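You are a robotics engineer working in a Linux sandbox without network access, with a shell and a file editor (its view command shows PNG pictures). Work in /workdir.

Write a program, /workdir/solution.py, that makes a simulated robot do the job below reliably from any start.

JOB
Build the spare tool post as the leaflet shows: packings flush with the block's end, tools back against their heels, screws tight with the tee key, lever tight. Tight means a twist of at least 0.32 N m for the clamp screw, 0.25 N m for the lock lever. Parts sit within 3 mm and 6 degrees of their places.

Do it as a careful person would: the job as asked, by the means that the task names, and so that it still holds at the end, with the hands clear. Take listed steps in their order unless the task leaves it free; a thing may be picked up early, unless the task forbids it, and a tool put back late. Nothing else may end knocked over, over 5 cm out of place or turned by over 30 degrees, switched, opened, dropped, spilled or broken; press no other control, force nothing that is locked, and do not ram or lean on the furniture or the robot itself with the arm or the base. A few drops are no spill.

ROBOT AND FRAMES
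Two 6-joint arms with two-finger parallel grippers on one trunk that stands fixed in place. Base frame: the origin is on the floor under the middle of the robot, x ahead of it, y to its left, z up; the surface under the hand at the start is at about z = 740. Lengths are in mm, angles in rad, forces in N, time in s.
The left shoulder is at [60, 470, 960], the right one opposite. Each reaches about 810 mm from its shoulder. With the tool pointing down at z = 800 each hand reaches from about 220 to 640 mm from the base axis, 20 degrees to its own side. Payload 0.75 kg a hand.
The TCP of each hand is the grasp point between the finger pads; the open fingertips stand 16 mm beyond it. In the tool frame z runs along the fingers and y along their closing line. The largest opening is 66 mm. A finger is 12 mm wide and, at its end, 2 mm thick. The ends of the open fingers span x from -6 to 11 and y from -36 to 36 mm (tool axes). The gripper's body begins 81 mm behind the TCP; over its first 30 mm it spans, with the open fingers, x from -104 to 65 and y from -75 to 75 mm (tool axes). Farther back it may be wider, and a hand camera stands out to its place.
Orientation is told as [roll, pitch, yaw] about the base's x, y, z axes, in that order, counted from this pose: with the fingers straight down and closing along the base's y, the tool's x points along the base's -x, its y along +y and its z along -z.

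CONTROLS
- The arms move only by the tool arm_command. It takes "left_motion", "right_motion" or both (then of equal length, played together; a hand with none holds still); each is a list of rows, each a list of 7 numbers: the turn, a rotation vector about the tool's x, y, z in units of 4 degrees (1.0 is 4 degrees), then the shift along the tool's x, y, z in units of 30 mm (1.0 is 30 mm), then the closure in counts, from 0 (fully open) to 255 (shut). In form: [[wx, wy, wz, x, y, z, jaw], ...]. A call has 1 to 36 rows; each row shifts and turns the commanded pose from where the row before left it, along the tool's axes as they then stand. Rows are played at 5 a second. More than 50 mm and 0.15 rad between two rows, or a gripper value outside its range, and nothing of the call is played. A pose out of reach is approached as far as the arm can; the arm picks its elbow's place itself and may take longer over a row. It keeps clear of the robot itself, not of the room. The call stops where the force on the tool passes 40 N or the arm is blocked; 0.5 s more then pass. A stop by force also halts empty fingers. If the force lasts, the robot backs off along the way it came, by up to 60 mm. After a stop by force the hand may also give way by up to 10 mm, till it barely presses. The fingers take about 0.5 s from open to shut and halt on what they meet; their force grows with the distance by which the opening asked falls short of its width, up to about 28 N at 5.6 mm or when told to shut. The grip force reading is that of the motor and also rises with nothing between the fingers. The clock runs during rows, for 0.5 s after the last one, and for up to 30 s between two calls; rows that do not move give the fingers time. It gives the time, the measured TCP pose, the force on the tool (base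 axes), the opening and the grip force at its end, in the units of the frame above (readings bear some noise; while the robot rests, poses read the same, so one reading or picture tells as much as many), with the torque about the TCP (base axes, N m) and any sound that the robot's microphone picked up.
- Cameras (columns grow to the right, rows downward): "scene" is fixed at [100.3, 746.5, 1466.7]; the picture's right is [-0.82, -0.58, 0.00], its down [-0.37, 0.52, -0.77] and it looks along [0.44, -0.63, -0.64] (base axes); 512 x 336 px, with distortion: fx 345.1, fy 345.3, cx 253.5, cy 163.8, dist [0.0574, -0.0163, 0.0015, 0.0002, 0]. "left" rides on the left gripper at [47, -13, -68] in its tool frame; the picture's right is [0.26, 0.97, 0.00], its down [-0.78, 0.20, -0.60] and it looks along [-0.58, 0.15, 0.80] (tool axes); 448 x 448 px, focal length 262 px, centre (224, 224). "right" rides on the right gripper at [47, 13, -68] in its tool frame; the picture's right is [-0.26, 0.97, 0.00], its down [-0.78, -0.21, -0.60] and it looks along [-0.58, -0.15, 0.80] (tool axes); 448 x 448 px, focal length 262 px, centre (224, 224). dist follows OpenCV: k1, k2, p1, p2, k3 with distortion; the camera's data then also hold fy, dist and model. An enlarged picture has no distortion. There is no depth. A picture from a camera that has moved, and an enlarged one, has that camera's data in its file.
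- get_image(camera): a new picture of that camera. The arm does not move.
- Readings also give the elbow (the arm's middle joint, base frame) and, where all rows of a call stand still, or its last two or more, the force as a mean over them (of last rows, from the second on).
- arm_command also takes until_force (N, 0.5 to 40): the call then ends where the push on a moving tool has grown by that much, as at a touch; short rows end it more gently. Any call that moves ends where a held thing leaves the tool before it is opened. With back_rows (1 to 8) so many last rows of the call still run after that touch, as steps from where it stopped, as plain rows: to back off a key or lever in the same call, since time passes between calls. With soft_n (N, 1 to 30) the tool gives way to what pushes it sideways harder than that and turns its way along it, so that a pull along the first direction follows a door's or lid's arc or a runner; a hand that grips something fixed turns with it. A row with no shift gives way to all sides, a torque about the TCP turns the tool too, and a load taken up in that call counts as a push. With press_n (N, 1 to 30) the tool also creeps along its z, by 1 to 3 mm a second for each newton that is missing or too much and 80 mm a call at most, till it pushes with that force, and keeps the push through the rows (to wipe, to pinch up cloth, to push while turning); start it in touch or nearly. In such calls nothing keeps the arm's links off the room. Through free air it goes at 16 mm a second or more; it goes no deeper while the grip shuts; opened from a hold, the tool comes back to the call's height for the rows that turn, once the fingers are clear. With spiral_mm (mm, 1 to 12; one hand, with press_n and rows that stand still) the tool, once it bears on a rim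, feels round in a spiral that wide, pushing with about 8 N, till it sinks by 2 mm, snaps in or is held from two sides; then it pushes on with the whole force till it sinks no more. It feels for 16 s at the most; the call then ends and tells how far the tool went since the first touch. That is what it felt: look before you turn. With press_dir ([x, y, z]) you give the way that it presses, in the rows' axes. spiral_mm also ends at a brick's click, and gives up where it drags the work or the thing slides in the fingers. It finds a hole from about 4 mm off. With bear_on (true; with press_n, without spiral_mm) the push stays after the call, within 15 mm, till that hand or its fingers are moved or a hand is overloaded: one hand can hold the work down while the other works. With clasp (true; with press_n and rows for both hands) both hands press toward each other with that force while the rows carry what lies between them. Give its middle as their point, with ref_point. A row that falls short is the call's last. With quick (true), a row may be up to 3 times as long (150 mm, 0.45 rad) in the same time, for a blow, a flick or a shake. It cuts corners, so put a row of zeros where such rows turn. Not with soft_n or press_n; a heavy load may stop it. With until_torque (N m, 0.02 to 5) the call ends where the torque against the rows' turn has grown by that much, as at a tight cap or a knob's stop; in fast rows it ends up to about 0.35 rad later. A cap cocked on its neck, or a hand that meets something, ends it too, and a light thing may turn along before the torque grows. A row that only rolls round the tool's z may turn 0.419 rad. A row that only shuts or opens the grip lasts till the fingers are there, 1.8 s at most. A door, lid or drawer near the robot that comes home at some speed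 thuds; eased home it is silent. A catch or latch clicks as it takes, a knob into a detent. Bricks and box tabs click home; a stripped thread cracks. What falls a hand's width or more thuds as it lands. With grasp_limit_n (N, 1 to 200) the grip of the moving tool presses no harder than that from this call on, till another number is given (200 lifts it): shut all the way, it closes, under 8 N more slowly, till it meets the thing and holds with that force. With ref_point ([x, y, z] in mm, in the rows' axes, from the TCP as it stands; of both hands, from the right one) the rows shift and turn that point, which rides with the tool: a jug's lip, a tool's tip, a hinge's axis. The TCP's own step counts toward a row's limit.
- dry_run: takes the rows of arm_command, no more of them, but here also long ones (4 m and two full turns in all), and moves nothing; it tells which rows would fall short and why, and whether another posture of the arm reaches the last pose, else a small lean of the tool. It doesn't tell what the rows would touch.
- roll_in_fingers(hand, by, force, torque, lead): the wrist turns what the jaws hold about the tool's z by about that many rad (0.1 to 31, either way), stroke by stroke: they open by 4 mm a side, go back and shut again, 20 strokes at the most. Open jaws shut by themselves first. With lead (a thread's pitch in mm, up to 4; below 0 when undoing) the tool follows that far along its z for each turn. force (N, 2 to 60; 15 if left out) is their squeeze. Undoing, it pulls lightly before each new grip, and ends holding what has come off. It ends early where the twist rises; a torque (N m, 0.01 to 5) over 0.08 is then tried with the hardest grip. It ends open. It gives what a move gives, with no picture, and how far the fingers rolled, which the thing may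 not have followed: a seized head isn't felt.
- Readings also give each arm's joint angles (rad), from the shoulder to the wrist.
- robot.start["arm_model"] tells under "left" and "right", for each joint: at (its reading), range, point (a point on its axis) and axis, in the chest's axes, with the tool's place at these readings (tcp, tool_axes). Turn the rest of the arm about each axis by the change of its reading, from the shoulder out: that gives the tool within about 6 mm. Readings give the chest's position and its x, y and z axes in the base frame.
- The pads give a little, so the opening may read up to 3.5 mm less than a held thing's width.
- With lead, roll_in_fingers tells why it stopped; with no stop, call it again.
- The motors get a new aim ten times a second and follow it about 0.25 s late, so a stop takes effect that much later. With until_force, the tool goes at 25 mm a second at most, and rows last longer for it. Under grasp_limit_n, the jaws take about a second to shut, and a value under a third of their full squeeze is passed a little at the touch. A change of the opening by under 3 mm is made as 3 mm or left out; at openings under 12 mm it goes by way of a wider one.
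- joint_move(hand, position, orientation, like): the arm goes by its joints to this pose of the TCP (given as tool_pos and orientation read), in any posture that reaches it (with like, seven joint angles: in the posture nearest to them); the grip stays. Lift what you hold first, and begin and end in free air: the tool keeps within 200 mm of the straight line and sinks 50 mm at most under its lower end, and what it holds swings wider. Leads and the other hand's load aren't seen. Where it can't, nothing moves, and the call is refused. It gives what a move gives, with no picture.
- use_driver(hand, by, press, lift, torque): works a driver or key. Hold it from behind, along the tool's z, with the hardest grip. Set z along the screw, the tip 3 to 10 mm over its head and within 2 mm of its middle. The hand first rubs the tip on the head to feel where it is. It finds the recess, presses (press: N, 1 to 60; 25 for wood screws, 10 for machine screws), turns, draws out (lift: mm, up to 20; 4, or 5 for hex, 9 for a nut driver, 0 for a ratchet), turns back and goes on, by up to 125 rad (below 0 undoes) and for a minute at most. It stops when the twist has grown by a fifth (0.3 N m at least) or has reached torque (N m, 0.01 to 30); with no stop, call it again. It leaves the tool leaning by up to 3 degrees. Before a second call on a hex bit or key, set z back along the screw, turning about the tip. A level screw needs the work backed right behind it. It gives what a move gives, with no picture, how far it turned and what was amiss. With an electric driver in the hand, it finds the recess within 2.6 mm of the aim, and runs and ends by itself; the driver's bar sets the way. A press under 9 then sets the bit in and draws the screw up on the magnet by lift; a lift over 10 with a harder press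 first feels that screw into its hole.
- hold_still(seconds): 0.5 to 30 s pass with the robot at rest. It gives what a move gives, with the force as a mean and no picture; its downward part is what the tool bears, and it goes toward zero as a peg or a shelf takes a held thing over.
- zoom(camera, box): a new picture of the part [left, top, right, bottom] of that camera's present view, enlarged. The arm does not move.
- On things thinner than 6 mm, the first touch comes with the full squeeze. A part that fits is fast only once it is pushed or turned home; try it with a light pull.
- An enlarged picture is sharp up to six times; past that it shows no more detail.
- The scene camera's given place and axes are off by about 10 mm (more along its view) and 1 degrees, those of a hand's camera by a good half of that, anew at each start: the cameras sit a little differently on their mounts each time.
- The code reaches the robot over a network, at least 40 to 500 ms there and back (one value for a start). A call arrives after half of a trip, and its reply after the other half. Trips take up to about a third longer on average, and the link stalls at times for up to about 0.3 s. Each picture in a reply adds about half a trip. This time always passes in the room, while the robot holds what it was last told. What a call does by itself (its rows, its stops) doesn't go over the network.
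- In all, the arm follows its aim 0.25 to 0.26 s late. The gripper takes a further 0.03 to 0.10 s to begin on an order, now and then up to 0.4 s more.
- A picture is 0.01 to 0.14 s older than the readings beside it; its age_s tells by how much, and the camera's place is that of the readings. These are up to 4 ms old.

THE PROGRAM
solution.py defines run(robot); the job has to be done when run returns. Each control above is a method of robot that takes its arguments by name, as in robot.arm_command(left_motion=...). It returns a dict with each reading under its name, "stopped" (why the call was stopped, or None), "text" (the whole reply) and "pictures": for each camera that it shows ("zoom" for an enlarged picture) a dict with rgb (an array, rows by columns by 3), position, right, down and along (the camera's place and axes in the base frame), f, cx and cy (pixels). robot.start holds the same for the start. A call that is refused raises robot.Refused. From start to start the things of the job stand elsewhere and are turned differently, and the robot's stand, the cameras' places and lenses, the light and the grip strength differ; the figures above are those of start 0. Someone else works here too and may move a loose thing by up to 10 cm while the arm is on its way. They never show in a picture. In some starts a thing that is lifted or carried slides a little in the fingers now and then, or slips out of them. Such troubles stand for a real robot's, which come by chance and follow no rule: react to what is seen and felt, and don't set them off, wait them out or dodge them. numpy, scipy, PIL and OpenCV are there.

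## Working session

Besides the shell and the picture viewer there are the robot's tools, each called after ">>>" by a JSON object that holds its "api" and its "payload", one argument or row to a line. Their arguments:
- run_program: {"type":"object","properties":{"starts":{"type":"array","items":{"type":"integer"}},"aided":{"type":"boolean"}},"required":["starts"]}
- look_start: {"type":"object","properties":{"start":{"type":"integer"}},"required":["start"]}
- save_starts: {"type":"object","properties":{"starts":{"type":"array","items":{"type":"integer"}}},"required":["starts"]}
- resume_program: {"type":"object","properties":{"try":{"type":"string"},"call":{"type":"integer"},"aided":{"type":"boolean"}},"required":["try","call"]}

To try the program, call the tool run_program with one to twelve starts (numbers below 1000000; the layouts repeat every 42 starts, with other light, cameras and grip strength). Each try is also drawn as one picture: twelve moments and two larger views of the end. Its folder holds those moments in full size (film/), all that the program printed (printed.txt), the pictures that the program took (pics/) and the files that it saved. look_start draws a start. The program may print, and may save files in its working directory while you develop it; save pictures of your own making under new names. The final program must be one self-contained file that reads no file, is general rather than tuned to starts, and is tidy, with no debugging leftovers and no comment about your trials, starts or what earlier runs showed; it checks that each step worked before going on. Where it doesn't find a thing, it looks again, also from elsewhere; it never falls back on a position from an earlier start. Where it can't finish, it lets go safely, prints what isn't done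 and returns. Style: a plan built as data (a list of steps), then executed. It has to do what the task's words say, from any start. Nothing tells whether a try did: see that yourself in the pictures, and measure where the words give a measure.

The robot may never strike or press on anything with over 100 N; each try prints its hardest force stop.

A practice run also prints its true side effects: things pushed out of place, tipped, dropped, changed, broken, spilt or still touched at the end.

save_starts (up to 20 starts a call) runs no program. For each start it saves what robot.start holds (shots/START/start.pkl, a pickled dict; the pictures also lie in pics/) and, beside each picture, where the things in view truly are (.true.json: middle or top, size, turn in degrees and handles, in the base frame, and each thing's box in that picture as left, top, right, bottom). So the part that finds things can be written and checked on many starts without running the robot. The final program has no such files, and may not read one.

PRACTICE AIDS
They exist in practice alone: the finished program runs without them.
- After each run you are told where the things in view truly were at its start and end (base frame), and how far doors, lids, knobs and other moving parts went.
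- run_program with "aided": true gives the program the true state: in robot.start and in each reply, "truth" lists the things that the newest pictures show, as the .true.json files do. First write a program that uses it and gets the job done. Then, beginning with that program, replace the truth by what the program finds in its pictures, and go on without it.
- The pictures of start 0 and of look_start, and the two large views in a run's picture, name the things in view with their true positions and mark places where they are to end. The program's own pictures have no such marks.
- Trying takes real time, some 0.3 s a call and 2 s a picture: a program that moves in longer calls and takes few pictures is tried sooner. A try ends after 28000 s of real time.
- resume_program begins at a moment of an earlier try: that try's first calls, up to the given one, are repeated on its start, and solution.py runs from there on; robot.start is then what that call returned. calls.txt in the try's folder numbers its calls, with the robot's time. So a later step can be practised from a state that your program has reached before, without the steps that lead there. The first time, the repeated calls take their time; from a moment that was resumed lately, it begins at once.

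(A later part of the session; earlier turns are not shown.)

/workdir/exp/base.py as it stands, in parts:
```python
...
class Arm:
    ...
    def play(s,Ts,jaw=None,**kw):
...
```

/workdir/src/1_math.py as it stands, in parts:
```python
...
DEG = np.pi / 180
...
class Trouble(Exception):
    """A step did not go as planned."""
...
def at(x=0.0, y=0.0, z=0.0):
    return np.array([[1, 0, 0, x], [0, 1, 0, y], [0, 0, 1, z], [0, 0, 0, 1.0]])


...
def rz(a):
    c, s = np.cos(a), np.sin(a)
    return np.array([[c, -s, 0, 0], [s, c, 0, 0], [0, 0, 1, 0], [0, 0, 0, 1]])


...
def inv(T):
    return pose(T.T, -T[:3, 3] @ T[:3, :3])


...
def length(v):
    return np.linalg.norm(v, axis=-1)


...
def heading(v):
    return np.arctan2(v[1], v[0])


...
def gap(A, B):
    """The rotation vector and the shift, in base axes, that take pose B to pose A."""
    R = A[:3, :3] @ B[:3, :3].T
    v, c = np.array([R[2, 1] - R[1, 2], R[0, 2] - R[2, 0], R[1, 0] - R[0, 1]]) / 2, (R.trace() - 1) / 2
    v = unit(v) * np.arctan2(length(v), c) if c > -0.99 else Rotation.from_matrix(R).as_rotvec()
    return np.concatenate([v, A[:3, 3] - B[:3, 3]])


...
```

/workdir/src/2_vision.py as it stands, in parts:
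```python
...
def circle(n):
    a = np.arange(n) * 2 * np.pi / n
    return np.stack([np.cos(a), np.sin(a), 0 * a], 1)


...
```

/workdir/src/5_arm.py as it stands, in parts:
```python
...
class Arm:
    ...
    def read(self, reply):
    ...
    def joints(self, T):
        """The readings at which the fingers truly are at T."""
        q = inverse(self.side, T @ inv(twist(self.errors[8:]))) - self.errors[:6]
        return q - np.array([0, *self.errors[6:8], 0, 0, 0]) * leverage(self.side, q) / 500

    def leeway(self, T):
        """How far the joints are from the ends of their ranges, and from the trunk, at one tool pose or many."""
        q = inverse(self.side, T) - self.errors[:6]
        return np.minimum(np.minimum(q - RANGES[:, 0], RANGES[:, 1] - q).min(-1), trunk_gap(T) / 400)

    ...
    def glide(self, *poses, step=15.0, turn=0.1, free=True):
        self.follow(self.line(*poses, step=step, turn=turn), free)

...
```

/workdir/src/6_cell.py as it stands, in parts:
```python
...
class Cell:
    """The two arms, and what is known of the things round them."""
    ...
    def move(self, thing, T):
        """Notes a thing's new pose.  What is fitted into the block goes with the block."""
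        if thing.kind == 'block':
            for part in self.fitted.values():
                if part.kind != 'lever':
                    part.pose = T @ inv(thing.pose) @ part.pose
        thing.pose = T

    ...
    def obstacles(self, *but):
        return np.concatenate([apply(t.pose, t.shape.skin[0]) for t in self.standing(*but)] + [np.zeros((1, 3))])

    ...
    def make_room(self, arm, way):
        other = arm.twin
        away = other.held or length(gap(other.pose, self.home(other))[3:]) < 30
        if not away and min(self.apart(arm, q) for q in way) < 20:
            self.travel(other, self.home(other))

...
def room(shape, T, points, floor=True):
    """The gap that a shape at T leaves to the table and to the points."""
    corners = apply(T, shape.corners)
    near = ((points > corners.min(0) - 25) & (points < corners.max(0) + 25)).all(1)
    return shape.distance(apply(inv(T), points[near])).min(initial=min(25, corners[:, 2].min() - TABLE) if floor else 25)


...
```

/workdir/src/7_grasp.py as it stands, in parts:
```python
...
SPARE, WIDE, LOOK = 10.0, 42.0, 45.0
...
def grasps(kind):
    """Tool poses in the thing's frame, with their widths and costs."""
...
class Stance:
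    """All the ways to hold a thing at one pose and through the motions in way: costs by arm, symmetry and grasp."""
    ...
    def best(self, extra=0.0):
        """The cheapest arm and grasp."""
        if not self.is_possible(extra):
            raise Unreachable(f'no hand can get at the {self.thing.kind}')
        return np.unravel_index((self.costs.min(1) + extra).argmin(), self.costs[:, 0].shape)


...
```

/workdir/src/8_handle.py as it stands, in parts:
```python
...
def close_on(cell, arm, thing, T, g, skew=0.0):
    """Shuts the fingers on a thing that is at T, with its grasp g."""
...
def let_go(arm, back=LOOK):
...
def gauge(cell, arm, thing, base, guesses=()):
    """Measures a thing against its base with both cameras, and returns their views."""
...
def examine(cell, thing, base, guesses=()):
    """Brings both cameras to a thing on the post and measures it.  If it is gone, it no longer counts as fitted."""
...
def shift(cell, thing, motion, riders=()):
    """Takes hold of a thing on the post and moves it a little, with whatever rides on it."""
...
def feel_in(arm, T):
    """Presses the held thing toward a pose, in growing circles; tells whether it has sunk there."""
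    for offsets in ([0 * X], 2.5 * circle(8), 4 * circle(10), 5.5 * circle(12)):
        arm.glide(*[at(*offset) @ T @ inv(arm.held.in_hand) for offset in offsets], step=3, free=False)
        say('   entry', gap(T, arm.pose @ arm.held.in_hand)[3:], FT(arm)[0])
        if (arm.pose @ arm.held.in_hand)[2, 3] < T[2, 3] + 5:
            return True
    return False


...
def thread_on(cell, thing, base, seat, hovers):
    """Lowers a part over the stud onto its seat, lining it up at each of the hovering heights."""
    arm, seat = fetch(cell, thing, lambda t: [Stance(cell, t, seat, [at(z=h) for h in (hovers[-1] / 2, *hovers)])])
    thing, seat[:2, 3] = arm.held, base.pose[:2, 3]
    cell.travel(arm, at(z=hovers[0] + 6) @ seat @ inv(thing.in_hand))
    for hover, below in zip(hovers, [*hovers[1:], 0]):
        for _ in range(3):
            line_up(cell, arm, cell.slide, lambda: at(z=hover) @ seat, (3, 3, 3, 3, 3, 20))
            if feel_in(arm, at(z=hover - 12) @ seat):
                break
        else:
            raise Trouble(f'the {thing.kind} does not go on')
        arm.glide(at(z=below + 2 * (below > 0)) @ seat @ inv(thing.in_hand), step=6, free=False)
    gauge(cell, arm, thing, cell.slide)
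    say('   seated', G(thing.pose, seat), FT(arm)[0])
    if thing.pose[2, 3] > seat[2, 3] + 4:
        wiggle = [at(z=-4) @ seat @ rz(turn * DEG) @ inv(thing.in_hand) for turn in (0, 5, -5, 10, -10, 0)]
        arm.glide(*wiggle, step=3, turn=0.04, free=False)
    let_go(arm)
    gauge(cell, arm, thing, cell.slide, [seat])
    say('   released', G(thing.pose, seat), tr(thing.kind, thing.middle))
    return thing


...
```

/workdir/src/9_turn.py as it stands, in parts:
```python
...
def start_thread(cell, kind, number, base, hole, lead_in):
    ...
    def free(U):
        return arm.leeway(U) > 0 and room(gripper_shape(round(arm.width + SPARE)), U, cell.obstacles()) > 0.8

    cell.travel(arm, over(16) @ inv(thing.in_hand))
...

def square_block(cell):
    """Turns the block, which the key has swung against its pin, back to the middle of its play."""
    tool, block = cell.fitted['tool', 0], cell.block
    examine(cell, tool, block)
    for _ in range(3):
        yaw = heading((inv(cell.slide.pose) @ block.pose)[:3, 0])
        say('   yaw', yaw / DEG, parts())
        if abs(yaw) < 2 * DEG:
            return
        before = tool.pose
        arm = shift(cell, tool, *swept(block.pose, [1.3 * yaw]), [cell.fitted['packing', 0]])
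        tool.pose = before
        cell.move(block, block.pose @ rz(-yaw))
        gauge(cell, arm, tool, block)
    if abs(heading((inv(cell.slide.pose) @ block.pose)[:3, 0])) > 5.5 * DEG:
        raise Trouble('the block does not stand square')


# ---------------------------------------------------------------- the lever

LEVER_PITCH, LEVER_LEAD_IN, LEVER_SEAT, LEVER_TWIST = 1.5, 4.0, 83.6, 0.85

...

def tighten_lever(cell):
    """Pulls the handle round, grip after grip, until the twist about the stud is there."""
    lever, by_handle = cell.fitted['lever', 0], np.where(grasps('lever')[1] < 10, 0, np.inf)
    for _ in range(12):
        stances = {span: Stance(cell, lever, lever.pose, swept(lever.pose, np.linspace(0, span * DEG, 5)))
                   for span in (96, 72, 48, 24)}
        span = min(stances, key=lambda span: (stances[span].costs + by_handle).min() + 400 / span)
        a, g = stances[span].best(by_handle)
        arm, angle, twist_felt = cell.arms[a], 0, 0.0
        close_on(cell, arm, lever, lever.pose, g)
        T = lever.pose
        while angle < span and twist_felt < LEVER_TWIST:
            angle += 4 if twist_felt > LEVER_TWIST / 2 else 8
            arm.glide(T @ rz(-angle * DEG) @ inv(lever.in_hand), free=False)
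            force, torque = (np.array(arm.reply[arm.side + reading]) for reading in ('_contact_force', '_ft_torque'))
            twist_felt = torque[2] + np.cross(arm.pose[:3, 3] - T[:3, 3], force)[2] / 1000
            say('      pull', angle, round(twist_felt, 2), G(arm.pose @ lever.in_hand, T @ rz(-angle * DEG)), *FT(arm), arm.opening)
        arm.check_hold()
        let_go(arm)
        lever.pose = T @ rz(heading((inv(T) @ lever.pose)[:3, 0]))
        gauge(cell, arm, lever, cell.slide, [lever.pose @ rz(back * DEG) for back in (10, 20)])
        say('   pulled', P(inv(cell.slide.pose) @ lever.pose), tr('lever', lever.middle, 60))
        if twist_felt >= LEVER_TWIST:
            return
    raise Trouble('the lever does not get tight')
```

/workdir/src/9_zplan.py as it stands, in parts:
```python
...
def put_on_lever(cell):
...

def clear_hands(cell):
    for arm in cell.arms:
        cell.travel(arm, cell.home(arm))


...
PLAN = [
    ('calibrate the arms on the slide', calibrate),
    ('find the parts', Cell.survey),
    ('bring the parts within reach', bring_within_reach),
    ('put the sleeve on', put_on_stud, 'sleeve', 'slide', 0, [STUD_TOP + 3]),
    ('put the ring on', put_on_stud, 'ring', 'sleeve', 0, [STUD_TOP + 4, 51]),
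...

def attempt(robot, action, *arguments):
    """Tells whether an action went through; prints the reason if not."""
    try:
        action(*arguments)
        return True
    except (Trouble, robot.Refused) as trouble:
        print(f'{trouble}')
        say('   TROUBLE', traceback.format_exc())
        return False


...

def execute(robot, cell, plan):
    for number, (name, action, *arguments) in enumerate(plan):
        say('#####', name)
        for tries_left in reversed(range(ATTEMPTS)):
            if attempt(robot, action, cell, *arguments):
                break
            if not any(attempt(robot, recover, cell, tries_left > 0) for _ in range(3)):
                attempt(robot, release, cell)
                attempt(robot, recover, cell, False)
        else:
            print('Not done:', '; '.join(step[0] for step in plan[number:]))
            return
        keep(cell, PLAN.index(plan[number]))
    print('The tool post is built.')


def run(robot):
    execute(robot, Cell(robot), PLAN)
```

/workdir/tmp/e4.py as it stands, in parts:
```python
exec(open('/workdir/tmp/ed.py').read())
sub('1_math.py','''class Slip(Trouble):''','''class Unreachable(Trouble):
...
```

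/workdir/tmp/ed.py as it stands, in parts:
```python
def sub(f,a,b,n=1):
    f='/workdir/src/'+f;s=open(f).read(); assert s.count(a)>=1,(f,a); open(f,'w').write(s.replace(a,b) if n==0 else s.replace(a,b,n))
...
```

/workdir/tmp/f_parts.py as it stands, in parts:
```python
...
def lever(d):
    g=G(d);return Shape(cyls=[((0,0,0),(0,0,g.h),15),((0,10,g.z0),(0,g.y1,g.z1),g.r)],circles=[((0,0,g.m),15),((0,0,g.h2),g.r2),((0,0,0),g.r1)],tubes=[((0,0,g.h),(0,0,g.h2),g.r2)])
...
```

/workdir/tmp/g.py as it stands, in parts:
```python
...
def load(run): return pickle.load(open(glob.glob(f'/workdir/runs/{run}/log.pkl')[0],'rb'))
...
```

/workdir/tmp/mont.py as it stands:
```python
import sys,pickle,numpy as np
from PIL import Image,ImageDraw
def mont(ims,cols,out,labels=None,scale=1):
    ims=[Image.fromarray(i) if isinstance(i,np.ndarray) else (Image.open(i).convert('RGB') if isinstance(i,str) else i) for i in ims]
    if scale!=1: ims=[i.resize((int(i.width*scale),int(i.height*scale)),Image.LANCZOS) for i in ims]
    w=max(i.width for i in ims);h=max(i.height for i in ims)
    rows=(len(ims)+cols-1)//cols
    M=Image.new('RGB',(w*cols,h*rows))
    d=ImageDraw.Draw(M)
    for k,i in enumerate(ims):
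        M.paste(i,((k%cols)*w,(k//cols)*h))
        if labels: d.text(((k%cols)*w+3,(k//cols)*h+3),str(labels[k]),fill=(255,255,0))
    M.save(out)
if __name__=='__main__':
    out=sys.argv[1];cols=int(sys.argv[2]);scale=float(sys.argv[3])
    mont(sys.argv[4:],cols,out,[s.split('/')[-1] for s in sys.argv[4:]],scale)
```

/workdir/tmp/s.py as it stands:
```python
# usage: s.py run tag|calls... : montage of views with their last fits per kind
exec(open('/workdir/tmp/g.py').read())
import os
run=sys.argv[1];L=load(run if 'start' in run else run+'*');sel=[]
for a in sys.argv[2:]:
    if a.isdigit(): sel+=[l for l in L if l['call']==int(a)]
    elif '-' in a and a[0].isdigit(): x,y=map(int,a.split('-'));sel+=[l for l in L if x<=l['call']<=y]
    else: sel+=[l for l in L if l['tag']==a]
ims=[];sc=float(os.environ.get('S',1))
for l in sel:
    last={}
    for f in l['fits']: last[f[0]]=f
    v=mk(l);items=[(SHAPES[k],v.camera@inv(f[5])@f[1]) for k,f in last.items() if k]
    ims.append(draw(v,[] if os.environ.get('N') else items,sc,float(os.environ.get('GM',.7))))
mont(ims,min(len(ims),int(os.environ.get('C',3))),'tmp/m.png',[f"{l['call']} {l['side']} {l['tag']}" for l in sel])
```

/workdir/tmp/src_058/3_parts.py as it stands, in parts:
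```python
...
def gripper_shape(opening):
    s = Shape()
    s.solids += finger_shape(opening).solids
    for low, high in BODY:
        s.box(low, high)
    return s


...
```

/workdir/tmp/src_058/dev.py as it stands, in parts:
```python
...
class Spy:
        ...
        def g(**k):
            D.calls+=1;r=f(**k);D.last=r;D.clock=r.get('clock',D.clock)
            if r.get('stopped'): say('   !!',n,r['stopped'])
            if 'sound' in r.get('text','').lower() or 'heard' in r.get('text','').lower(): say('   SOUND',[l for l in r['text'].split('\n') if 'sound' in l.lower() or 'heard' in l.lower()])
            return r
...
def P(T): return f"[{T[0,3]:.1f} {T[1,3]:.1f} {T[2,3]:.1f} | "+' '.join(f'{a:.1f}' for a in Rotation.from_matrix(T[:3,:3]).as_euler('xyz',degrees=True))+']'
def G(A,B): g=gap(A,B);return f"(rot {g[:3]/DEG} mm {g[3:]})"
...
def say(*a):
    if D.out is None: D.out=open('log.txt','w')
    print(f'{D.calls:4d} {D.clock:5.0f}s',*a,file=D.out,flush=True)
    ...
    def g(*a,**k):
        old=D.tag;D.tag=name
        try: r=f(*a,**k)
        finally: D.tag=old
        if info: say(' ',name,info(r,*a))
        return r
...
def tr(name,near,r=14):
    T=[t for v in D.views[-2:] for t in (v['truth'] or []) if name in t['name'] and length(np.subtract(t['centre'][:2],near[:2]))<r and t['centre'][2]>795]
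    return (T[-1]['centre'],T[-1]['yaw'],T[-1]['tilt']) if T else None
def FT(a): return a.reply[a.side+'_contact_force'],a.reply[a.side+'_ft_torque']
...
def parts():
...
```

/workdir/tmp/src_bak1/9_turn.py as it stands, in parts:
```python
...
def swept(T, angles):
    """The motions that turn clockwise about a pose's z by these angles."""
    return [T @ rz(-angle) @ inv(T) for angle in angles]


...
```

```bash
cd /workdir && cat > tmp/tt.py <<'EOF'
# usage: tt.py run word [a b] : truth history of things whose name has the word (prints on change)
exec(open('/workdir/tmp/g.py').read())
run=sys.argv[1];L=load(run if 'start' in run else run+'*');a,b=(int(x) for x in sys.argv[3:5]) if len(sys.argv)>3 else (0,1e9)
last={}
for l in L:
    if a<=l['call']<=b:
        for t in l['truth'] or []:
            if sys.argv[2] in t['name']:
                s=(t['name'],[round(x,1) for x in t['centre']],t['yaw'],t['tilt'])
                if s not in last.get(t['name'],[]): print(l['call'],*s);last[t['name']]=(last.get(t['name'],[])+[s])[-4:]
EOF
python tmp/tt.py 060 'tool block'; python tmp/tt.py 060 'lever' 1500 1700; cat tmp/th.py | head -20; python - <<'EOF'
exec(open('/workdir/tmp/g.py').read())
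L=load('060*')
for t in L[-1]['truth']: print(t)
EOF
```

```text
1047 slotted tool block [460.0, 29.0, 823.0] 87.0 0
1110 slotted tool block [460.0, 30.0, 823.0] 88.0 0
1146 slotted tool block [460.0, 29.0, 823.0] 86.0 0
1510 lock lever [407.0, -508.0, 751.0] 2.0 90
1531 lock lever [483.0, 35.0, 940.0] -79.0 3
1539 lock lever [485.0, 36.0, 917.0] -79.0 3
1547 lock lever [486.0, 35.0, 909.0] -79.0 1
1552 lock lever [486.0, 24.0, 908.0] -104.0 0
1582 lock lever [486.0, 24.0, 899.0] -104.0 0
1613 lock lever [479.0, 12.0, 899.0] -134.0 0
# th.py run name : history of the true places of things whose name holds the word
import pickle,sys,numpy as np
L=pickle.load(open(f'/workdir/runs/{sys.argv[1]}/log.pkl','rb'));seen=[];a,b=(map(int,sys.argv[3:5]) if len(sys.argv)>3 else (0,99999))
for l in L:
    for t in l['truth'] or []:
        if sys.argv[2] in t['name'] and a<=l['call']<=b and not any(np.abs(np.subtract(t['centre'],s)).max()<6 for s in seen):
            seen.append(t['centre']);print(l['call'],t['name'][-8:],[int(v) for v in t['centre']],int(t['yaw']),t['tilt'],end='; ')
print()
{'name': 'bronze pivot sleeve', 'centre': [460.0, 29.0, 818.0], 'size': [18.0, 18.0, 48.0], 'yaw': -19.0, 'tilt': 0, 'foot_top_z': [794.0, 842.0]}
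{'name': 'seating ring', 'centre': [460.0, 29.0, 798.0], 'size': [54.0, 54.0, 8.0], 'yaw': -94.0, 'tilt': 0, 'foot_top_z': [794.0, 802.0]}
{'name': 'slotted tool block', 'centre': [460.0, 29.0, 823.0], 'size': [56.0, 52.0, 42.0], 'yaw': 86.0, 'tilt': 0, 'foot_top_z': [802.0, 844.0]}
{'name': 'heeled packing', 'centre': [472.0, 6.0, 820.0], 'size': [12.0, 78.0, 17.0], 'yaw': 87.0, 'tilt': 0, 'foot_top_z': [812.0, 829.0]}
{'name': 'green lathe tool', 'centre': [456.0, 8.0, 823.0], 'size': [12.0, 96.0, 12.0], 'yaw': 84.0, 'tilt': 0, 'foot_top_z': [817.0, 829.0]}
{'name': 'heeled packing', 'centre': [447.0, 54.0, 820.0], 'size': [12.0, 78.0, 17.0], 'yaw': -78.0, 'tilt': 0, 'foot_top_z': [812.0, 829.0]}
{'name': 'green lathe tool', 'centre': [464.0, 58.0, 823.0], 'size': [12.0, 96.0, 12.0], 'yaw': -77.0, 'tilt': 0, 'foot_top_z': [817.0, 829.0]}
{'name': 'tall post collar', 'centre': [460.0, 30.0, 858.0], 'size': [24.0, 24.0, 28.0], 'yaw': -143.0, 'tilt': 0, 'foot_top_z': [844.0, 872.0]}
{'name': 'brass thrust washer', 'centre': [460.0, 30.0, 874.0], 'size': [28.0, 28.0, 5.0], 'yaw': -97.0, 'tilt': 0, 'foot_top_z': [872.0, 877.0]}
{'name': 'clamp screw', 'centre': [448.0, 51.0, 844.0], 'size': [13.0, 13.0, 30.0], 'yaw': 119.0, 'tilt': 0, 'foot_top_z': [829.0, 859.0]}
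{'name': 'clamp screw', 'centre': [445.0, 9.0, 844.0], 'size': [13.0, 13.0, 30.0], 'yaw': -112.0, 'tilt': 0, 'foot_top_z': [829.0, 859.0]}
{'name': 'clamp screw', 'centre': [476.0, 49.0, 844.0], 'size': [13.0, 13.0, 30.0], 'yaw': 123.0, 'tilt': 0, 'foot_top_z': [829.0, 859.0]}
{'name': 'clamp screw', 'centre': [472.0, 7.0, 844.0], 'size': [13.0, 13.0, 30.0], 'yaw': -68.0, 'tilt': 0, 'foot_top_z': [829.0, 859.0]}
{'name': 'lock lever', 'centre': [479.0, 12.0, 899.0], 'size': [30.0, 83.0, 44.0], 'yaw': -134.0, 'tilt': 0, 'foot_top_z': [877.0, 920.0]}
{'name': 'red tee key', 'centre': [537.0, -322.0, 799.0], 'size': [72.0, 14.0, 106.0], 'yaw': -107.0, 'tilt': 0, 'foot_top_z': [746.0, 852.0]}
{'name': 'washer peg', 'centre': [559.0, -163.0, 752.0], 'size': [44.0, 44.0, 24.0], 'yaw': -61.0, 'tilt': 0, 'foot_top_z': [740.0, 764.0]}
```

```bash
cd /workdir && python tmp/tt.py 060 'thrust washer' 1290 1360; A=1 W=250 ./L 060_start10 1310 1360 | grep -v entry; S=0.8 C=4 python tmp/s.py 060 1315-1350
```

```text
1290 brass thrust washer [559.0, -164.0, 762.0] -61.0 0
1314 brass thrust washer [460.0, 31.0, 904.0] -90.0 3
1322 brass thrust washer [460.0, 31.0, 896.0] -90.0 3
1333 brass thrust washer [465.0, 32.0, 891.0] -90.0 6
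1339 brass thrust washer [461.0, 32.0, 897.0] -91.0 3
1343 brass thrust washer [461.0, 32.0, 895.0] -90.0 3
1353 brass thrust washer [460.0, 30.0, 877.0] -90.0 10
1357 brass thrust washer [460.0, 30.0, 874.0] -90.0 0
/workdir/runs/060_start10
1310 2917s take washer right skew 0 moved (rot [-1.8 0.84 0.37] mm [0.33 -1.03 -0.35]) opening 26.6 of 28 tilt 36 score 0.78
1315 2937s gauge [[('slide', 0.7, 268), ('washer', 0.69, 304)], [('slide', 0.81, 88), ('washer', 0.69, 304)]]
1321 2947s lined washer [-0.88 5.51 0.38] [-0.41 0.06 -7.41] left [0.44 0.43 -0.09]
1323 2947s gauge [[('slide', 0.7, 239), ('washer', 0.67, 299)], [('slide', 0.74, 101), ('washer', 0.67, 299)]]
1328 2956s lined washer [-1.05 -0.57 0.14] [1.28 0.69 0.62] left [-0.13 -1.13 0.94]
1334 2970s gauge [[('slide', 0.72, 208), ('washer', 0.64, 301)], [('slide', 0.81, 68), ('washer', 0.64, 301)]]
1337 2975s lined washer [2.52 -1.48 -0.28] [-4.34 -0.54 4.85] left [0.02 0.38 0.37]
1340 2982s gauge [[('slide', 0.68, 167), ('washer', 0.67, 265)], [('slide', 0.66, 112), ('washer', 0.67, 265)]]
1342 2986s lined washer [3.6 -1.38 0.21] [0.19 0.31 -1.15] left [0.16 -0.04 0.19]
1344 2986s gauge [[('slide', 0.67, 159), ('washer', 0.7, 263)], [('slide', 0.71, 160), ('washer', 0.7, 263)]]
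1348 2993s lined washer [-0.33 1.99 0.25] [-1. 0.11 -0.75] left [-0.11 0.52 0.2]
1354 3004s gauge [[('slide', 0.7, 121), ('washer', 0.65, 252)], [('slide', 0.64, 88), ('washer', 0.65, 252)]]
1354 3004s seated (rot [-0.65 4.51 0.03] mm [0.17 0.84 0.85]) [0.9, 1.3, 3.0]
1358 3009s gauge [[('slide', 0.65, 137), ('washer', 0.71, 226), ('washer', 0.73, 226)], [('slide', 0.79, 128), ('washer', 0.71, 226), ('washer', 0.73, 226)]]
1358 3009s released (rot [-0.51 1.2 -0.03] mm [-0.03 0.34 0.57]) ([460.0, 30.0, 874.0], -90.0, 0)
1358 3009s ##### run the lever down
```

View /workdir/tmp/m.png

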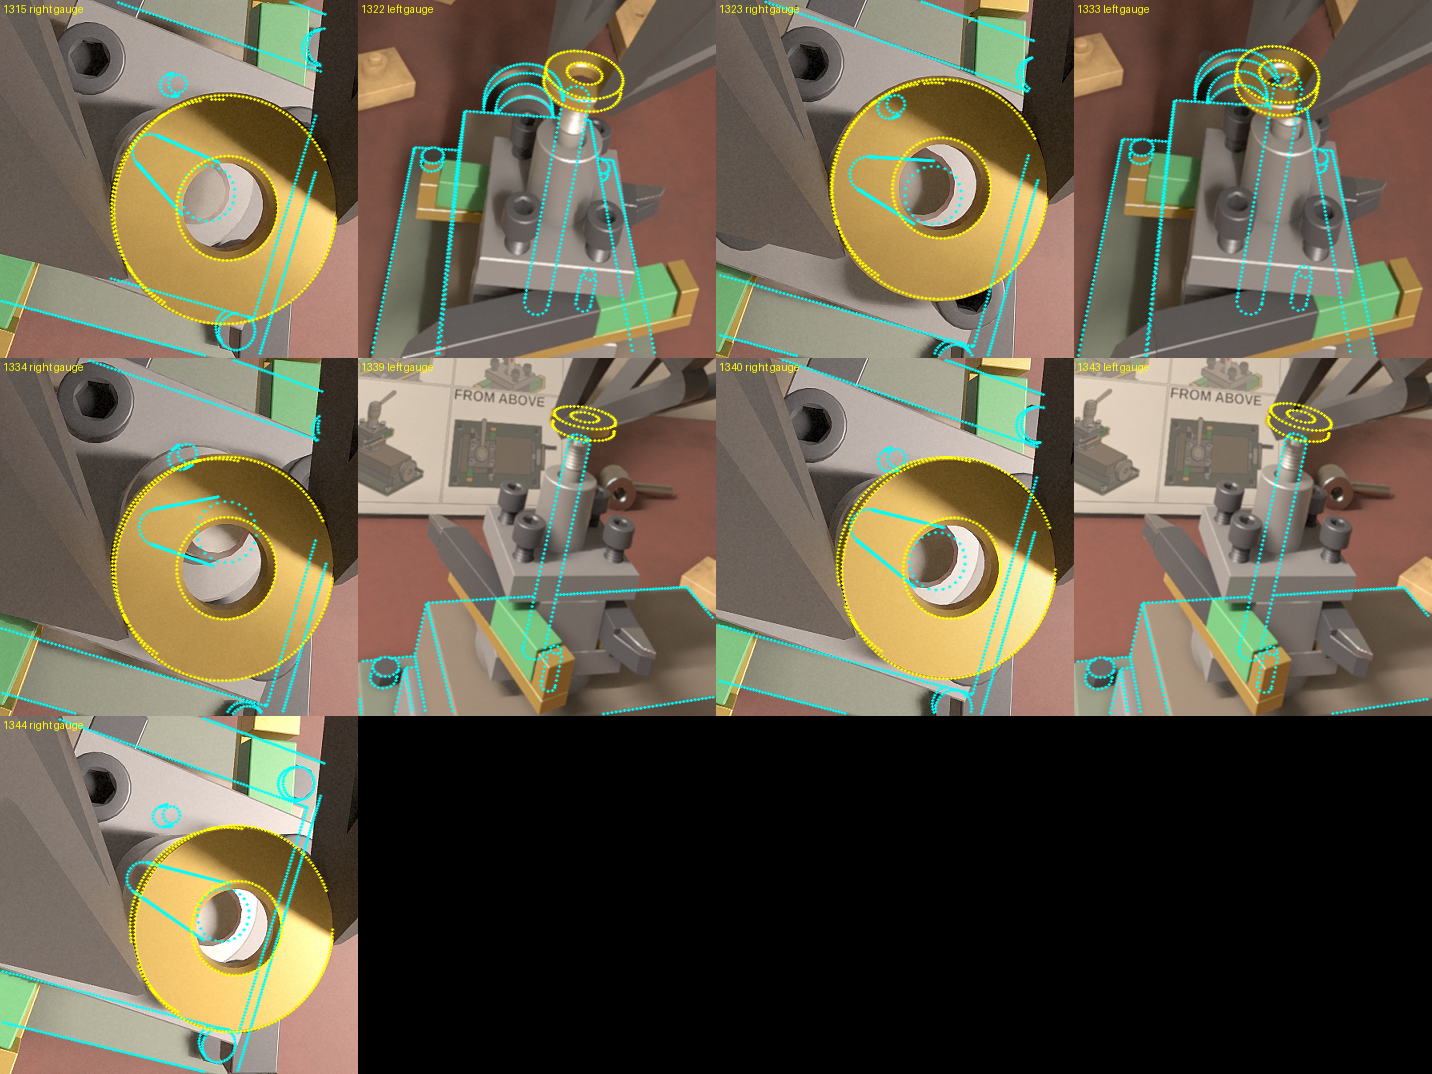

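```bash
cd /workdir && python - <<'EOF'
exec(open('/workdir/tmp/g.py').read())
M=pickle.load(open('runs/060_start10/moves.pkl','rb'))
for m in M:
    if 1395<=m['call']<=1412 or 1546<=m['call']<=1552: print(m['call'],m['side'],m['q0'],'->',m['path'][-1],len(m['path']))
    if m['call']==1410: print(m['path'])
EOF
sed -n 70,150p src/1_math.py; cat src/4_find.py
```

```text
1395 left [ 1.2  -0.13  2.27 -1.26  0.51  1.71] -> [ 0.99  0.39  1.1  -0.22  1.3   0.74] 10
1398 right [0.67 0.7  1.43 1.57 0.79 1.14] -> [0.68 0.73 1.42 1.55 0.76 1.15] 3
1399 right [0.68 0.72 1.42 1.56 0.76 1.13] -> [0.68 0.73 1.42 1.56 0.76 1.14] 1
1400 right [0.68 0.73 1.41 1.56 0.76 1.13] -> [0.68 0.73 1.41 1.56 0.76 1.14] 1
1401 right [0.68 0.73 1.41 1.56 0.76 1.13] -> [0.68 0.73 1.41 1.55 0.76 1.14] 1
1402 right [0.68 0.73 1.41 1.56 0.76 1.14] -> [0.68 0.73 1.41 1.55 0.76 1.15] 1
1403 right [0.68 0.73 1.41 1.55 0.76 1.14] -> [0.68 0.73 1.41 1.55 0.76 1.15] 1
1406 right [0.68 0.73 1.41 1.55 0.76 1.14] -> [0.68 0.73 1.41 1.54 0.76 1.15] 1
1407 right [0.68 0.73 1.41 1.54 0.76 1.15] -> [0.68 0.73 1.42 1.57 0.75 1.12] 3
1408 right [0.68 0.73 1.42 1.57 0.75 1.13] -> [0.68 0.74 1.42 1.58 0.75 1.11] 2
1410 right [0.68 0.74 1.42 1.59 0.76 1.11] -> [ 1.02  0.66  1.6  -2.13  0.49 -0.87] 13
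[[ 0.69  0.73  1.45  1.65  0.73  1.04]
 [ 0.71  0.71  1.5   1.75  0.66  0.98]
 [ 0.73  0.69  1.54  1.87  0.59  0.91]
 [ 0.76  0.67  1.58  2.    0.53  0.82]
 [ 0.78  0.65  1.61  2.17  0.47  0.7 ]
 [ 0.81  0.64  1.63  2.37  0.42  0.55]
 [ 0.84  0.63  1.64  2.61  0.38  0.36]
 [ 0.87  0.63  1.65  2.89  0.36  0.14]
 [ 0.9   0.63  1.65 -3.09  0.35 -0.11]
 [ 0.93  0.63  1.65 -2.8   0.37 -0.35]
 [ 0.96  0.64  1.64 -2.53  0.4  -0.56]
 [ 0.99  0.65  1.62 -2.31  0.44 -0.73]
 [ 1.02  0.66  1.6  -2.13  0.49 -0.87]]
1412 right [0.68 0.74 1.42 1.58 0.76 1.12] -> [0.67 0.7  1.43 1.57 0.79 1.15] 4
1546 right [0.68 0.73 1.42 1.56 0.75 1.12] -> [0.68 0.73 1.42 1.56 0.74 1.13] 1
1549 right [0.68 0.73 1.42 1.56 0.74 1.13] -> [0.83 0.63 1.64 2.5  0.38 0.47] 7
1551 right [0.83 0.63 1.64 2.52 0.4  0.45] -> [0.82 0.57 1.72 2.53 0.42 0.44] 3
def twist(step):
    """The pose given by a rotation vector followed by a shift."""
    return pose(cv2.Rodrigues(np.array(step[:3], float))[0], step[3:])


def inv(T):
    return pose(T.T, -T[:3, 3] @ T[:3, :3])


def apply(T, points):
    return np.asarray(points, float) @ T[:3, :3].T + T[:3, 3]


def length(v):
    return np.linalg.norm(v, axis=-1)


def unit(v):
    return v / (length(v)[..., None] + 1e-12)


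def wrap(a, period=2 * np.pi):
    return (a + period / 2) % period - period / 2


def heading(v):
    return np.arctan2(v[1], v[0])


def lean(T):
    """The angle between a pose's z and the vertical."""
    return np.arccos(np.clip(T[2, 2], -1, 1))


def gap(A, B):
    """The rotation vector and the shift, in base axes, that take pose B to pose A."""
    R = A[:3, :3] @ B[:3, :3].T
    v, c = np.array([R[2, 1] - R[1, 2], R[0, 2] - R[2, 0], R[1, 0] - R[0, 1]]) / 2, (R.trace() - 1) / 2
    v = unit(v) * np.arctan2(length(v), c) if c > -0.99 else Rotation.from_matrix(R).as_rotvec()
    return np.concatenate([v, A[:3, 3] - B[:3, 3]])


def nudge(T, step):
    """Turns a pose about its own origin and shifts it, both in base axes."""
    return pose(twist(step) @ T, T[:3, 3] + step[3:])


def about(point, T):
    """The turn T, made about a point."""
    return at(*point) @ T @ at(*-np.asarray(point, float))


def turns(n):
    return [rz(2 * np.pi * k / n) for k in range(n)]


def swept(T, angles):
    """The motions that turn clockwise about a pose's z by these angles."""
    return [T @ rz(-angle) @ inv(T) for angle in angles]


def along(z, place=(0, 0, 0)):
    """A pose whose z points along the given direction."""
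    z = unit(np.asarray(z, float))
    x = unit(np.cross(Y if abs(z[1]) < 0.9 else X, z))
    return pose(np.stack([x, np.cross(z, x), z], 1), place)


def between(A, B, step=15.0, turn=0.1):
    """Poses on the straight way from A (left out) to B."""
    d = gap(B, A)
    n = int(max(length(d[3:]) / step, length(d[:3]) / turn)) + 1
    return [nudge(A, d * k / n) for k in range(1, n + 1)]


def belief(degrees, mm, axes=np.eye(4)):
    """The information matrix of a pose known to within these spreads along the given axes."""
    spread = np.concatenate([DEG * np.ones(3) * degrees, np.ones(3) * mm])
    R = np.kron(np.eye(2), axes[:3, :3])
    return R @ np.diag(spread ** -2.0) @ R.T



# ---------------------------------------------------------------- finding loose things

LAYERS = np.array([3, 9, 15, 22, 30, 42, 100])
CELL = 2.0


class Chart:
    """The paints that some views show on level grids over a part of the table."""

    def __init__(self, views, low, high):
        self.views, self.low, self.struck = views, np.asarray(low, float), []
        axes = [np.arange(a, b, CELL) for a, b in zip(low, high)]
        self.places = np.stack(np.meshgrid(*axes, [TABLE], indexing='ij'), -1)[:, :, 0]
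        sums = np.zeros((len(LAYERS), *self.places.shape[:2], len(PAINTS)), np.float32)
        for view in views:
            K = np.array([[view.f, 0, view.centre[0]], [0, view.f, view.centre[1]], [0, 0, 1]])
            rays = np.dstack([*np.indices(view.clear.shape)[::-1], view.clear * 0 + 1]) @ np.linalg.inv(K).T
            steep = np.maximum(-unit(rays) @ view.camera[2, :3], 0)
            weighted = np.float32(view.paints * (view.clear * steep ** 4)[..., None])
            for layer, height in zip(sums, LAYERS):
                grid = np.array([[0, CELL, low[0]], [CELL, 0, low[1]], [0, 0, TABLE + height], [0, 0, 1]])
                layer += cv2.warpPerspective(weighted, K @ inv(view.camera)[:3] @ grid, layer.shape[1::-1],
                                             flags=cv2.WARP_INVERSE_MAP | cv2.INTER_NEAREST)
        total = sums[..., :len(TINTS)].sum(3, keepdims=True)
        self.paints = sums / (total + 1e-6)
        self.looks = ((total > 0) - self.paints[..., :1] + self.paints) / 2
        bare = cv2.erode(np.uint8(self.paints[0, ..., 0] > 0.8), np.ones((7, 7)))
        patches = [c for c in cv2.findContours(bare, cv2.RETR_EXTERNAL, cv2.CHAIN_APPROX_SIMPLE)[0] if cv2.contourArea(c) > 150]
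        self.table = cv2.fillConvexPoly(bare * 0, cv2.convexHull(np.concatenate(patches)), 1) if patches else bare + 1
        self.open = {paint: self.table.copy() for paint in PAINTS}

    def strike(self, shape, T):
        """Takes a thing that is accounted for out of the search."""
        self.struck.append((shape, T))
        for hull, paint in shape.solids:
            outline = cv2.convexHull(np.int32((apply(T, hull.points)[:, 1::-1] - self.low[::-1]) / CELL + 0.5))
            for struck in {paint} if paint == 'wood' else {paint, 'steel', 'dark'}:
                cv2.polylines(cv2.fillConvexPoly(self.open[struck], outline, 0), [outline], True, 0, 4)

    def cells(self, points):
        index = np.round((points[..., :2] - self.low) / CELL).astype(int)
        return tuple(np.clip(index[..., k], 0, self.places.shape[k] - 1) for k in (0, 1))

    def guesses(self, kind, lie, count):
        """The poses at which a kind of thing, lying so, matches the paints best; each with its score."""
        points, layers, paints, weights = stencil(kind, lie)
        size, paint = int(SHAPES[kind].radius / CELL) | 1, np.bincount(paints).argmax()
        likely = cv2.blur(self.paints[np.bincount(layers).argmax(), ..., paint], (size, size)) > 0.12
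        stride = 1 + size // 12
        seeds = self.places[::stride, ::stride][(likely & (self.open[PAINTS[paint]] > 0))[::stride, ::stride]]
        turns = 1 if is_round(kind) and lean(LIES[kind][lie]) < 0.1 else max(30, size // 4 * 2)
        yaws = np.arange(turns) * 2 * np.pi / turns
        scores = np.array([self.looks[(layers, *self.cells(seeds[:, None] + apply(rz(yaw), points)), paints)] @ weights
                           for yaw in yaws])
        found = []
        while len(found) < count and scores.max(initial=0) > 0.15:
            turn, seed = np.unravel_index(scores.argmax(), scores.shape)
            found.append((scores[turn, seed] - 0.06 * (lie > 0), at(*seeds[seed]) @ rz(yaws[turn]) @ LIES[kind][lie]))
            scores[np.ix_(abs(wrap(yaws - yaws[turn])) < 20 * DEG, length(seeds - seeds[seed]) < 0.7 * size * CELL)] = 0
        return found

    def candidates(self, kind, hints=()):
        """Poses of a kind of thing, each with its scores for the paint and for the edges and outline."""
        shape, found = SHAPES[kind], []
        guesses = [g for lie in range(len(LIES[kind])) for g in self.guesses(kind, lie, 12 if kind == 'ring' else 5)]
        for score, T in sorted(guesses, key=lambda g: -g[0])[:14] + [(0.5, T) for T in hints]:
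            middle = apply(T, shape.middle)
            views = sorted(self.views, key=lambda v: -v.sees(apply(T, shape.corners)).mean() * v.scale(middle))[:2]
            T, looks = fit_lying(kind, T, views)
            if not any(same_place(shape, T, U) for other, U in self.struck if other is shape):
                found.append((score, looks, T))
        return found

    def pick_out(self, kind):
        """The pose of the clearest thing of a kind that is not yet accounted for, or None."""
        score, looks, T = max(self.candidates(kind), key=lambda c: c[0] + c[1], default=(0, 0, None))
        if score + looks > 1.26:
            self.strike(SHAPES[kind], T)
            return T

    def confirm(self, kind, last):
        """The exact pose of a thing that was last seen at a pose, or None if it is gone."""
        middle, hints = SHAPES[kind].middle, [last]
        for _ in range(1 + 2 * (kind == 'packing')):
            near = [c for c in self.candidates(kind, hints) if length(apply(c[2], middle) - apply(last, middle)) < 22]
            _, looks, T = max(near, key=lambda c: c[1], default=(0, 0, last))
            hints = [T @ about(middle * X, turn @ rx(roll)) for turn in turns(2) for roll in (0, 0.4, -0.4)]
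        if looks > 0.9:
            return turned_to_hole(T, self.views) if kind == 'ring' else T


def turned_to_hole(T, views):
    """A ring's pose, turned to where the views show its pin hole."""
    fits = [refine(PIN_HOLE, T @ turn, belief(0.1, 1.0), views, (3, 2, 1.3)) for turn in turns(36)]
    hole = apply(inv(T) @ max(fits, key=lambda f: f.score).pose, PIN)
    return T @ rz(heading(-hole))


def same_place(shape, A, B):
    a, b = (apply(T, shape.skin[0])[:, :2] for T in (A, B))
    return (KDTree(a).query(b)[0] < 4).mean() > 0.45


def is_round(kind):
    return kind in ('sleeve', 'collar', 'washer', 'screw')


@functools.lru_cache(None)
def stencil(kind, lie):
    """Points on top of a lying thing, which count for it, and points just round it, which count against it."""
    points, paints = SHAPES[kind].skin
    points = apply(LIES[kind][lie], points)
    layers = abs(points[:, 2:] - LAYERS).argmin(1)
    order = [k for k in np.argsort(-points[:, 2]) if abs(points[k, 2] - LAYERS[layers[k]]) < 7]
    top = np.array(order)[np.unique(np.round(points[order, :2] / 4), axis=0, return_index=True)[1]]
    tree, rng = KDTree(points[top, :2]), np.random.default_rng(0)
    around = points[rng.choice(top, 4000), :2] + rng.uniform(-1, 1, (4000, 2)) * max(8, SHAPES[kind].radius / 8)
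    distance, nearest = tree.query(around)
    inside, outside = rng.permutation(top)[:60], np.flatnonzero(distance > 4)[:60]
    like = np.concatenate([inside, top[nearest[outside]]])
    return (np.c_[np.concatenate([points[inside, :2], around[outside]]), 0 * like], layers[like],
            np.array([PAINTS.index(p) for p in paints[like]]),
            np.concatenate([np.full(len(inside), 1 / len(inside)), np.full(len(outside), -1 / len(outside))]))


def fit_lying(kind, T, views):
    """Fits a thing that lies about at T, and scores the fit.  Only a packing may lean on something."""
    shape = SHAPES[kind]
    scale = views[0].scale(apply(T, shape.middle))
    T = views[0].slid(shape, T, max(4, max(5, shape.radius / 10) * scale), level=True)
    prior = belief((8, 8, 8), (4, 4, 5)) if kind == 'packing' else belief((1, 1, 8), (4, 4, 1.5))
    T = refine(shape, T, prior, views, (6, 5, 4, 3, 2), apply(T, shape.middle)).pose
    fits = [(refine(shape, T, belief(0.7, 1.2), [view], (3, 2, 1.3), apply(T, shape.middle)), view) for view in views]
    scores = [fit.score + view.overlap(shape, fit.pose) for fit, view in fits if fit.points]
    sunk = max(0, TABLE - 2.5 - apply(T, shape.corners)[:, 2].min())
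    return T, np.mean(scores or [0]) - 0.06 * sunk
```

```bash
cd /workdir && cat tmp/ed.py && cat exp/full.py && cat build.sh R L && python - <<'EOF'
exec(open('/workdir/tmp/ed.py').read())
sub('src/9_turn.py',"""        return arm.leeway(U) > 0 and room(gripper_shape(round(arm.width + SPARE)), U, cell.obstacles()) > 0.8
""","""        near = arm.leeway(U) > 0 and abs(arm.joints(U) - arm.q).max() < 1.5
        return near and room(gripper_shape(round(arm.width + SPARE)), U, cell.obstacles()) > 0.8
""")
s=open('src/9_turn.py').read()
a=s.index('def square_block');b=s.index('# ---------------------------------------------------------------- the lever')
s=s[:a]+'''def square_block(cell):
    """Turns the block, which the key has swung against its pin, back to the middle of its play."""
    block = cell.block
    examine(cell, cell.fitted['tool', 0], block)
    for tries_left in reversed(range(4)):
        before, yaw = block.pose, heading((inv(cell.slide.pose) @ block.pose)[:3, 0])
        say('   yaw', yaw / DEG, parts())
        if abs(yaw) < (2 if tries_left else 5) * DEG:
            return
        arm = shift(cell, block, *swept(block.pose, [1.2 * yaw]))
        block.pose = before
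        cell.move(block, before @ rz(-yaw))
        gauge(cell, arm, block, cell.slide, [before])
    raise Trouble('the block does not stand square')


'''+s[b:]
a=s.index('def tighten_lever')
s=s[:a]+'''def pull_lever(cell, lever):
    """Takes the handle and pulls it round; tells whether it has resisted so that it pries the fingers or holds the arm."""
    by_handle = np.where(grasps('lever')[1] < 10, 0, np.inf)
    stances = {span: Stance(cell, lever, lever.pose, swept(lever.pose, np.linspace(0, span * DEG, 5)))
               for span in (96, 72, 48, 24)}
    span = min(stances, key=lambda span: (stances[span].costs + by_handle).min() + 400 / span)
    a, g = stances[span].best(by_handle)
    arm, angle, effort = cell.arms[a], 0, 0.0
    close_on(cell, arm, lever, lever.pose, g)
    T, slack = lever.pose, arm.opening
    cell.make_room(arm, [arm.joints(motion @ arm.pose) for motion in stances[span].way])
    while angle < span and effort < 1:
        angle += 4 if effort > 0.3 else 8
        goal = T @ rz(-angle * DEG) @ inv(lever.in_hand)
        arm.glide(goal, free=False)
        effort = max((arm.opening - slack) / LEVER_PRIED, length(gap(goal, arm.pose)[3:5]) / LEVER_LAG)
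        say('      pull', angle, round(effort, 2), G(goal, arm.pose), *FT(arm), arm.opening)
    let_go(arm)
    lever.pose = T @ rz(-angle * DEG)
    gauge(cell, arm, lever, cell.slide, [lever.pose @ rz(back * DEG) for back in range(10, angle + 10, 10)])
    say('   pulled', P(inv(cell.slide.pose) @ lever.pose), tr('lever', lever.middle, 60))
    return effort >= 1
'''
s=s.replace("LEVER_PITCH, LEVER_LEAD_IN, LEVER_SEAT, LEVER_TWIST = 1.5, 4.0, 83.6, 0.85","LEVER_PITCH, LEVER_LEAD_IN, LEVER_SEAT = 1.5, 4.0, 83.6\nLEVER_PRIED, LEVER_LAG = 3.0, 16.0")
open('src/9_turn.py','w').write(s)
sub('src/9_zplan.py',"""def clear_hands(cell):""",'''def tighten_lever(cell):
    put_on_lever(cell)
    if not any(pull_lever(cell, cell.fitted['lever', 0]) for _ in range(12)):
        raise Trouble('the lever does not get tight')


def clear_hands(cell):''')
sub('src/9_zplan.py',"except (Trouble, robot.Refused) as trouble:","except Exception as trouble:")
sub('src/9_zplan.py',"def attempt(robot, action, *arguments):","def attempt(action, *arguments):")
s=open('src/9_zplan.py').read().replace('attempt(robot, ','attempt(').replace('def execute(robot, cell, plan)','def execute(cell, plan)').replace('execute(robot, Cell(robot), PLAN)','execute(Cell(robot), PLAN)');open('src/9_zplan.py','w').write(s)
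sub('src/8_handle.py',"""    for offsets in ([0 * X], 2.5 * circle(8), 4 * circle(10), 5.5 * circle(12)):
""","""    for offsets in ([0 * X], *[radius * circle(12) for radius in (1.3, 2.6, 4, 5.5)]):
""")
sub('src/8_handle.py',"[2, 3] < T[2, 3] + 5:\n            return True","[2, 3] < T[2, 3] + 7:\n            return True")
sub('src/8_handle.py',"at(z=hover - 12) @ seat","at(z=hover - 15) @ seat")
EOF
grep -n "execute(" -r exp/full.py R src
```

```text
def sub(f,a,b,n=1):
    f='/workdir/src/'+f;s=open(f).read(); assert s.count(a)>=1,(f,a); open(f,'w').write(s.replace(a,b) if n==0 else s.replace(a,b,n))
def cut(f,a,b,new):
    f='/workdir/src/'+f;s=open(f).read(); i=s.index(a); j=s.index(b,i) if b else len(s); open(f,'w').write(s[:i]+new+s[j:])
def experiment(robot):
    execute(robot, Cell(robot), PLAN)
#!/bin/bash
cd /workdir
if [ "$1" = final ]; then cat src/[0-9]_*.py > solution.py; else cat src/[0-9]_*.py src/dev.py "$@" > solution.py; fi
python -c "import ast;ast.parse(open('solution.py').read())" && wc -l solution.py
#!/bin/bash
# R run state 'first step'
cd /workdir; echo "RUN,STATE,FROM='$1','$2','$3'" > exp/cfg.py; ./build.sh exp/cfg.py exp/r.py; python tmp/undef.py solution.py; python -c "
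import pickle;print('call',pickle.load(open('/workdir/runs/$1/state_$2.pkl','rb'))['call'])"
#!/bin/bash
# L runprefix [from_call [to_call]]
d=$(ls -d /workdir/runs/* | tail -1); [ -n "$1" ] && d=$(ls -d /workdir/runs/$1 /workdir/runs/$1_* 2>/dev/null | tail -1); echo $d
python - "$d/log.txt" "${2:-0}" "${3:-999999}" <<'PY'
import sys,re,os
a,b=int(sys.argv[2]),int(sys.argv[3]);n=0;tb=[]
for l in open(sys.argv[1]):
    l=re.sub(r'np.float64\(([-0-9.e]*)\)',r'\1',l.rstrip());m=re.match(r'\s*(\d+)\s+\d+s',l)
    if m: n=int(m[1])
    if not a<=n<=b: continue
    if not m:
        f=re.search(r'line \d+, in (\S+)',l)
        if f and f[1] not in('g','_f','attempt'): tb.append(f[1])
        if re.match(r'\S*(Trouble|Stop|Slip|Error|Refused)\S*:',l): print('   TB',','.join(tb),l.replace('<run_path>.','')[:110]);tb=[]
        continue
    if ' gauge [[' in l and not os.environ.get('A') or '== kept' in l or 'TROUBLE Traceback' in l: continue
    l=re.sub(r'\s+',' ',l).replace('[ ','[').replace(' ]',']').replace('; the commanded pose is now the measured one','').replace(' (the readings are from after the stop)','')
    print(l[:int(os.environ.get('W',170))])
PY
exp/full.py:2:    execute(robot, Cell(robot), PLAN)
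src/9_zplan.py:156:def execute(robot, cell, plan):
src/9_zplan.py:173:    execute(robot, Cell(robot), PLAN)Traceback (most recent call last):
  File "<stdin>", line 2, in <module>
  File "<string>", line 2, in sub
FileNotFoundError: [Errno 2] No such file or directory: '/workdir/src/src/9_turn.py'
```

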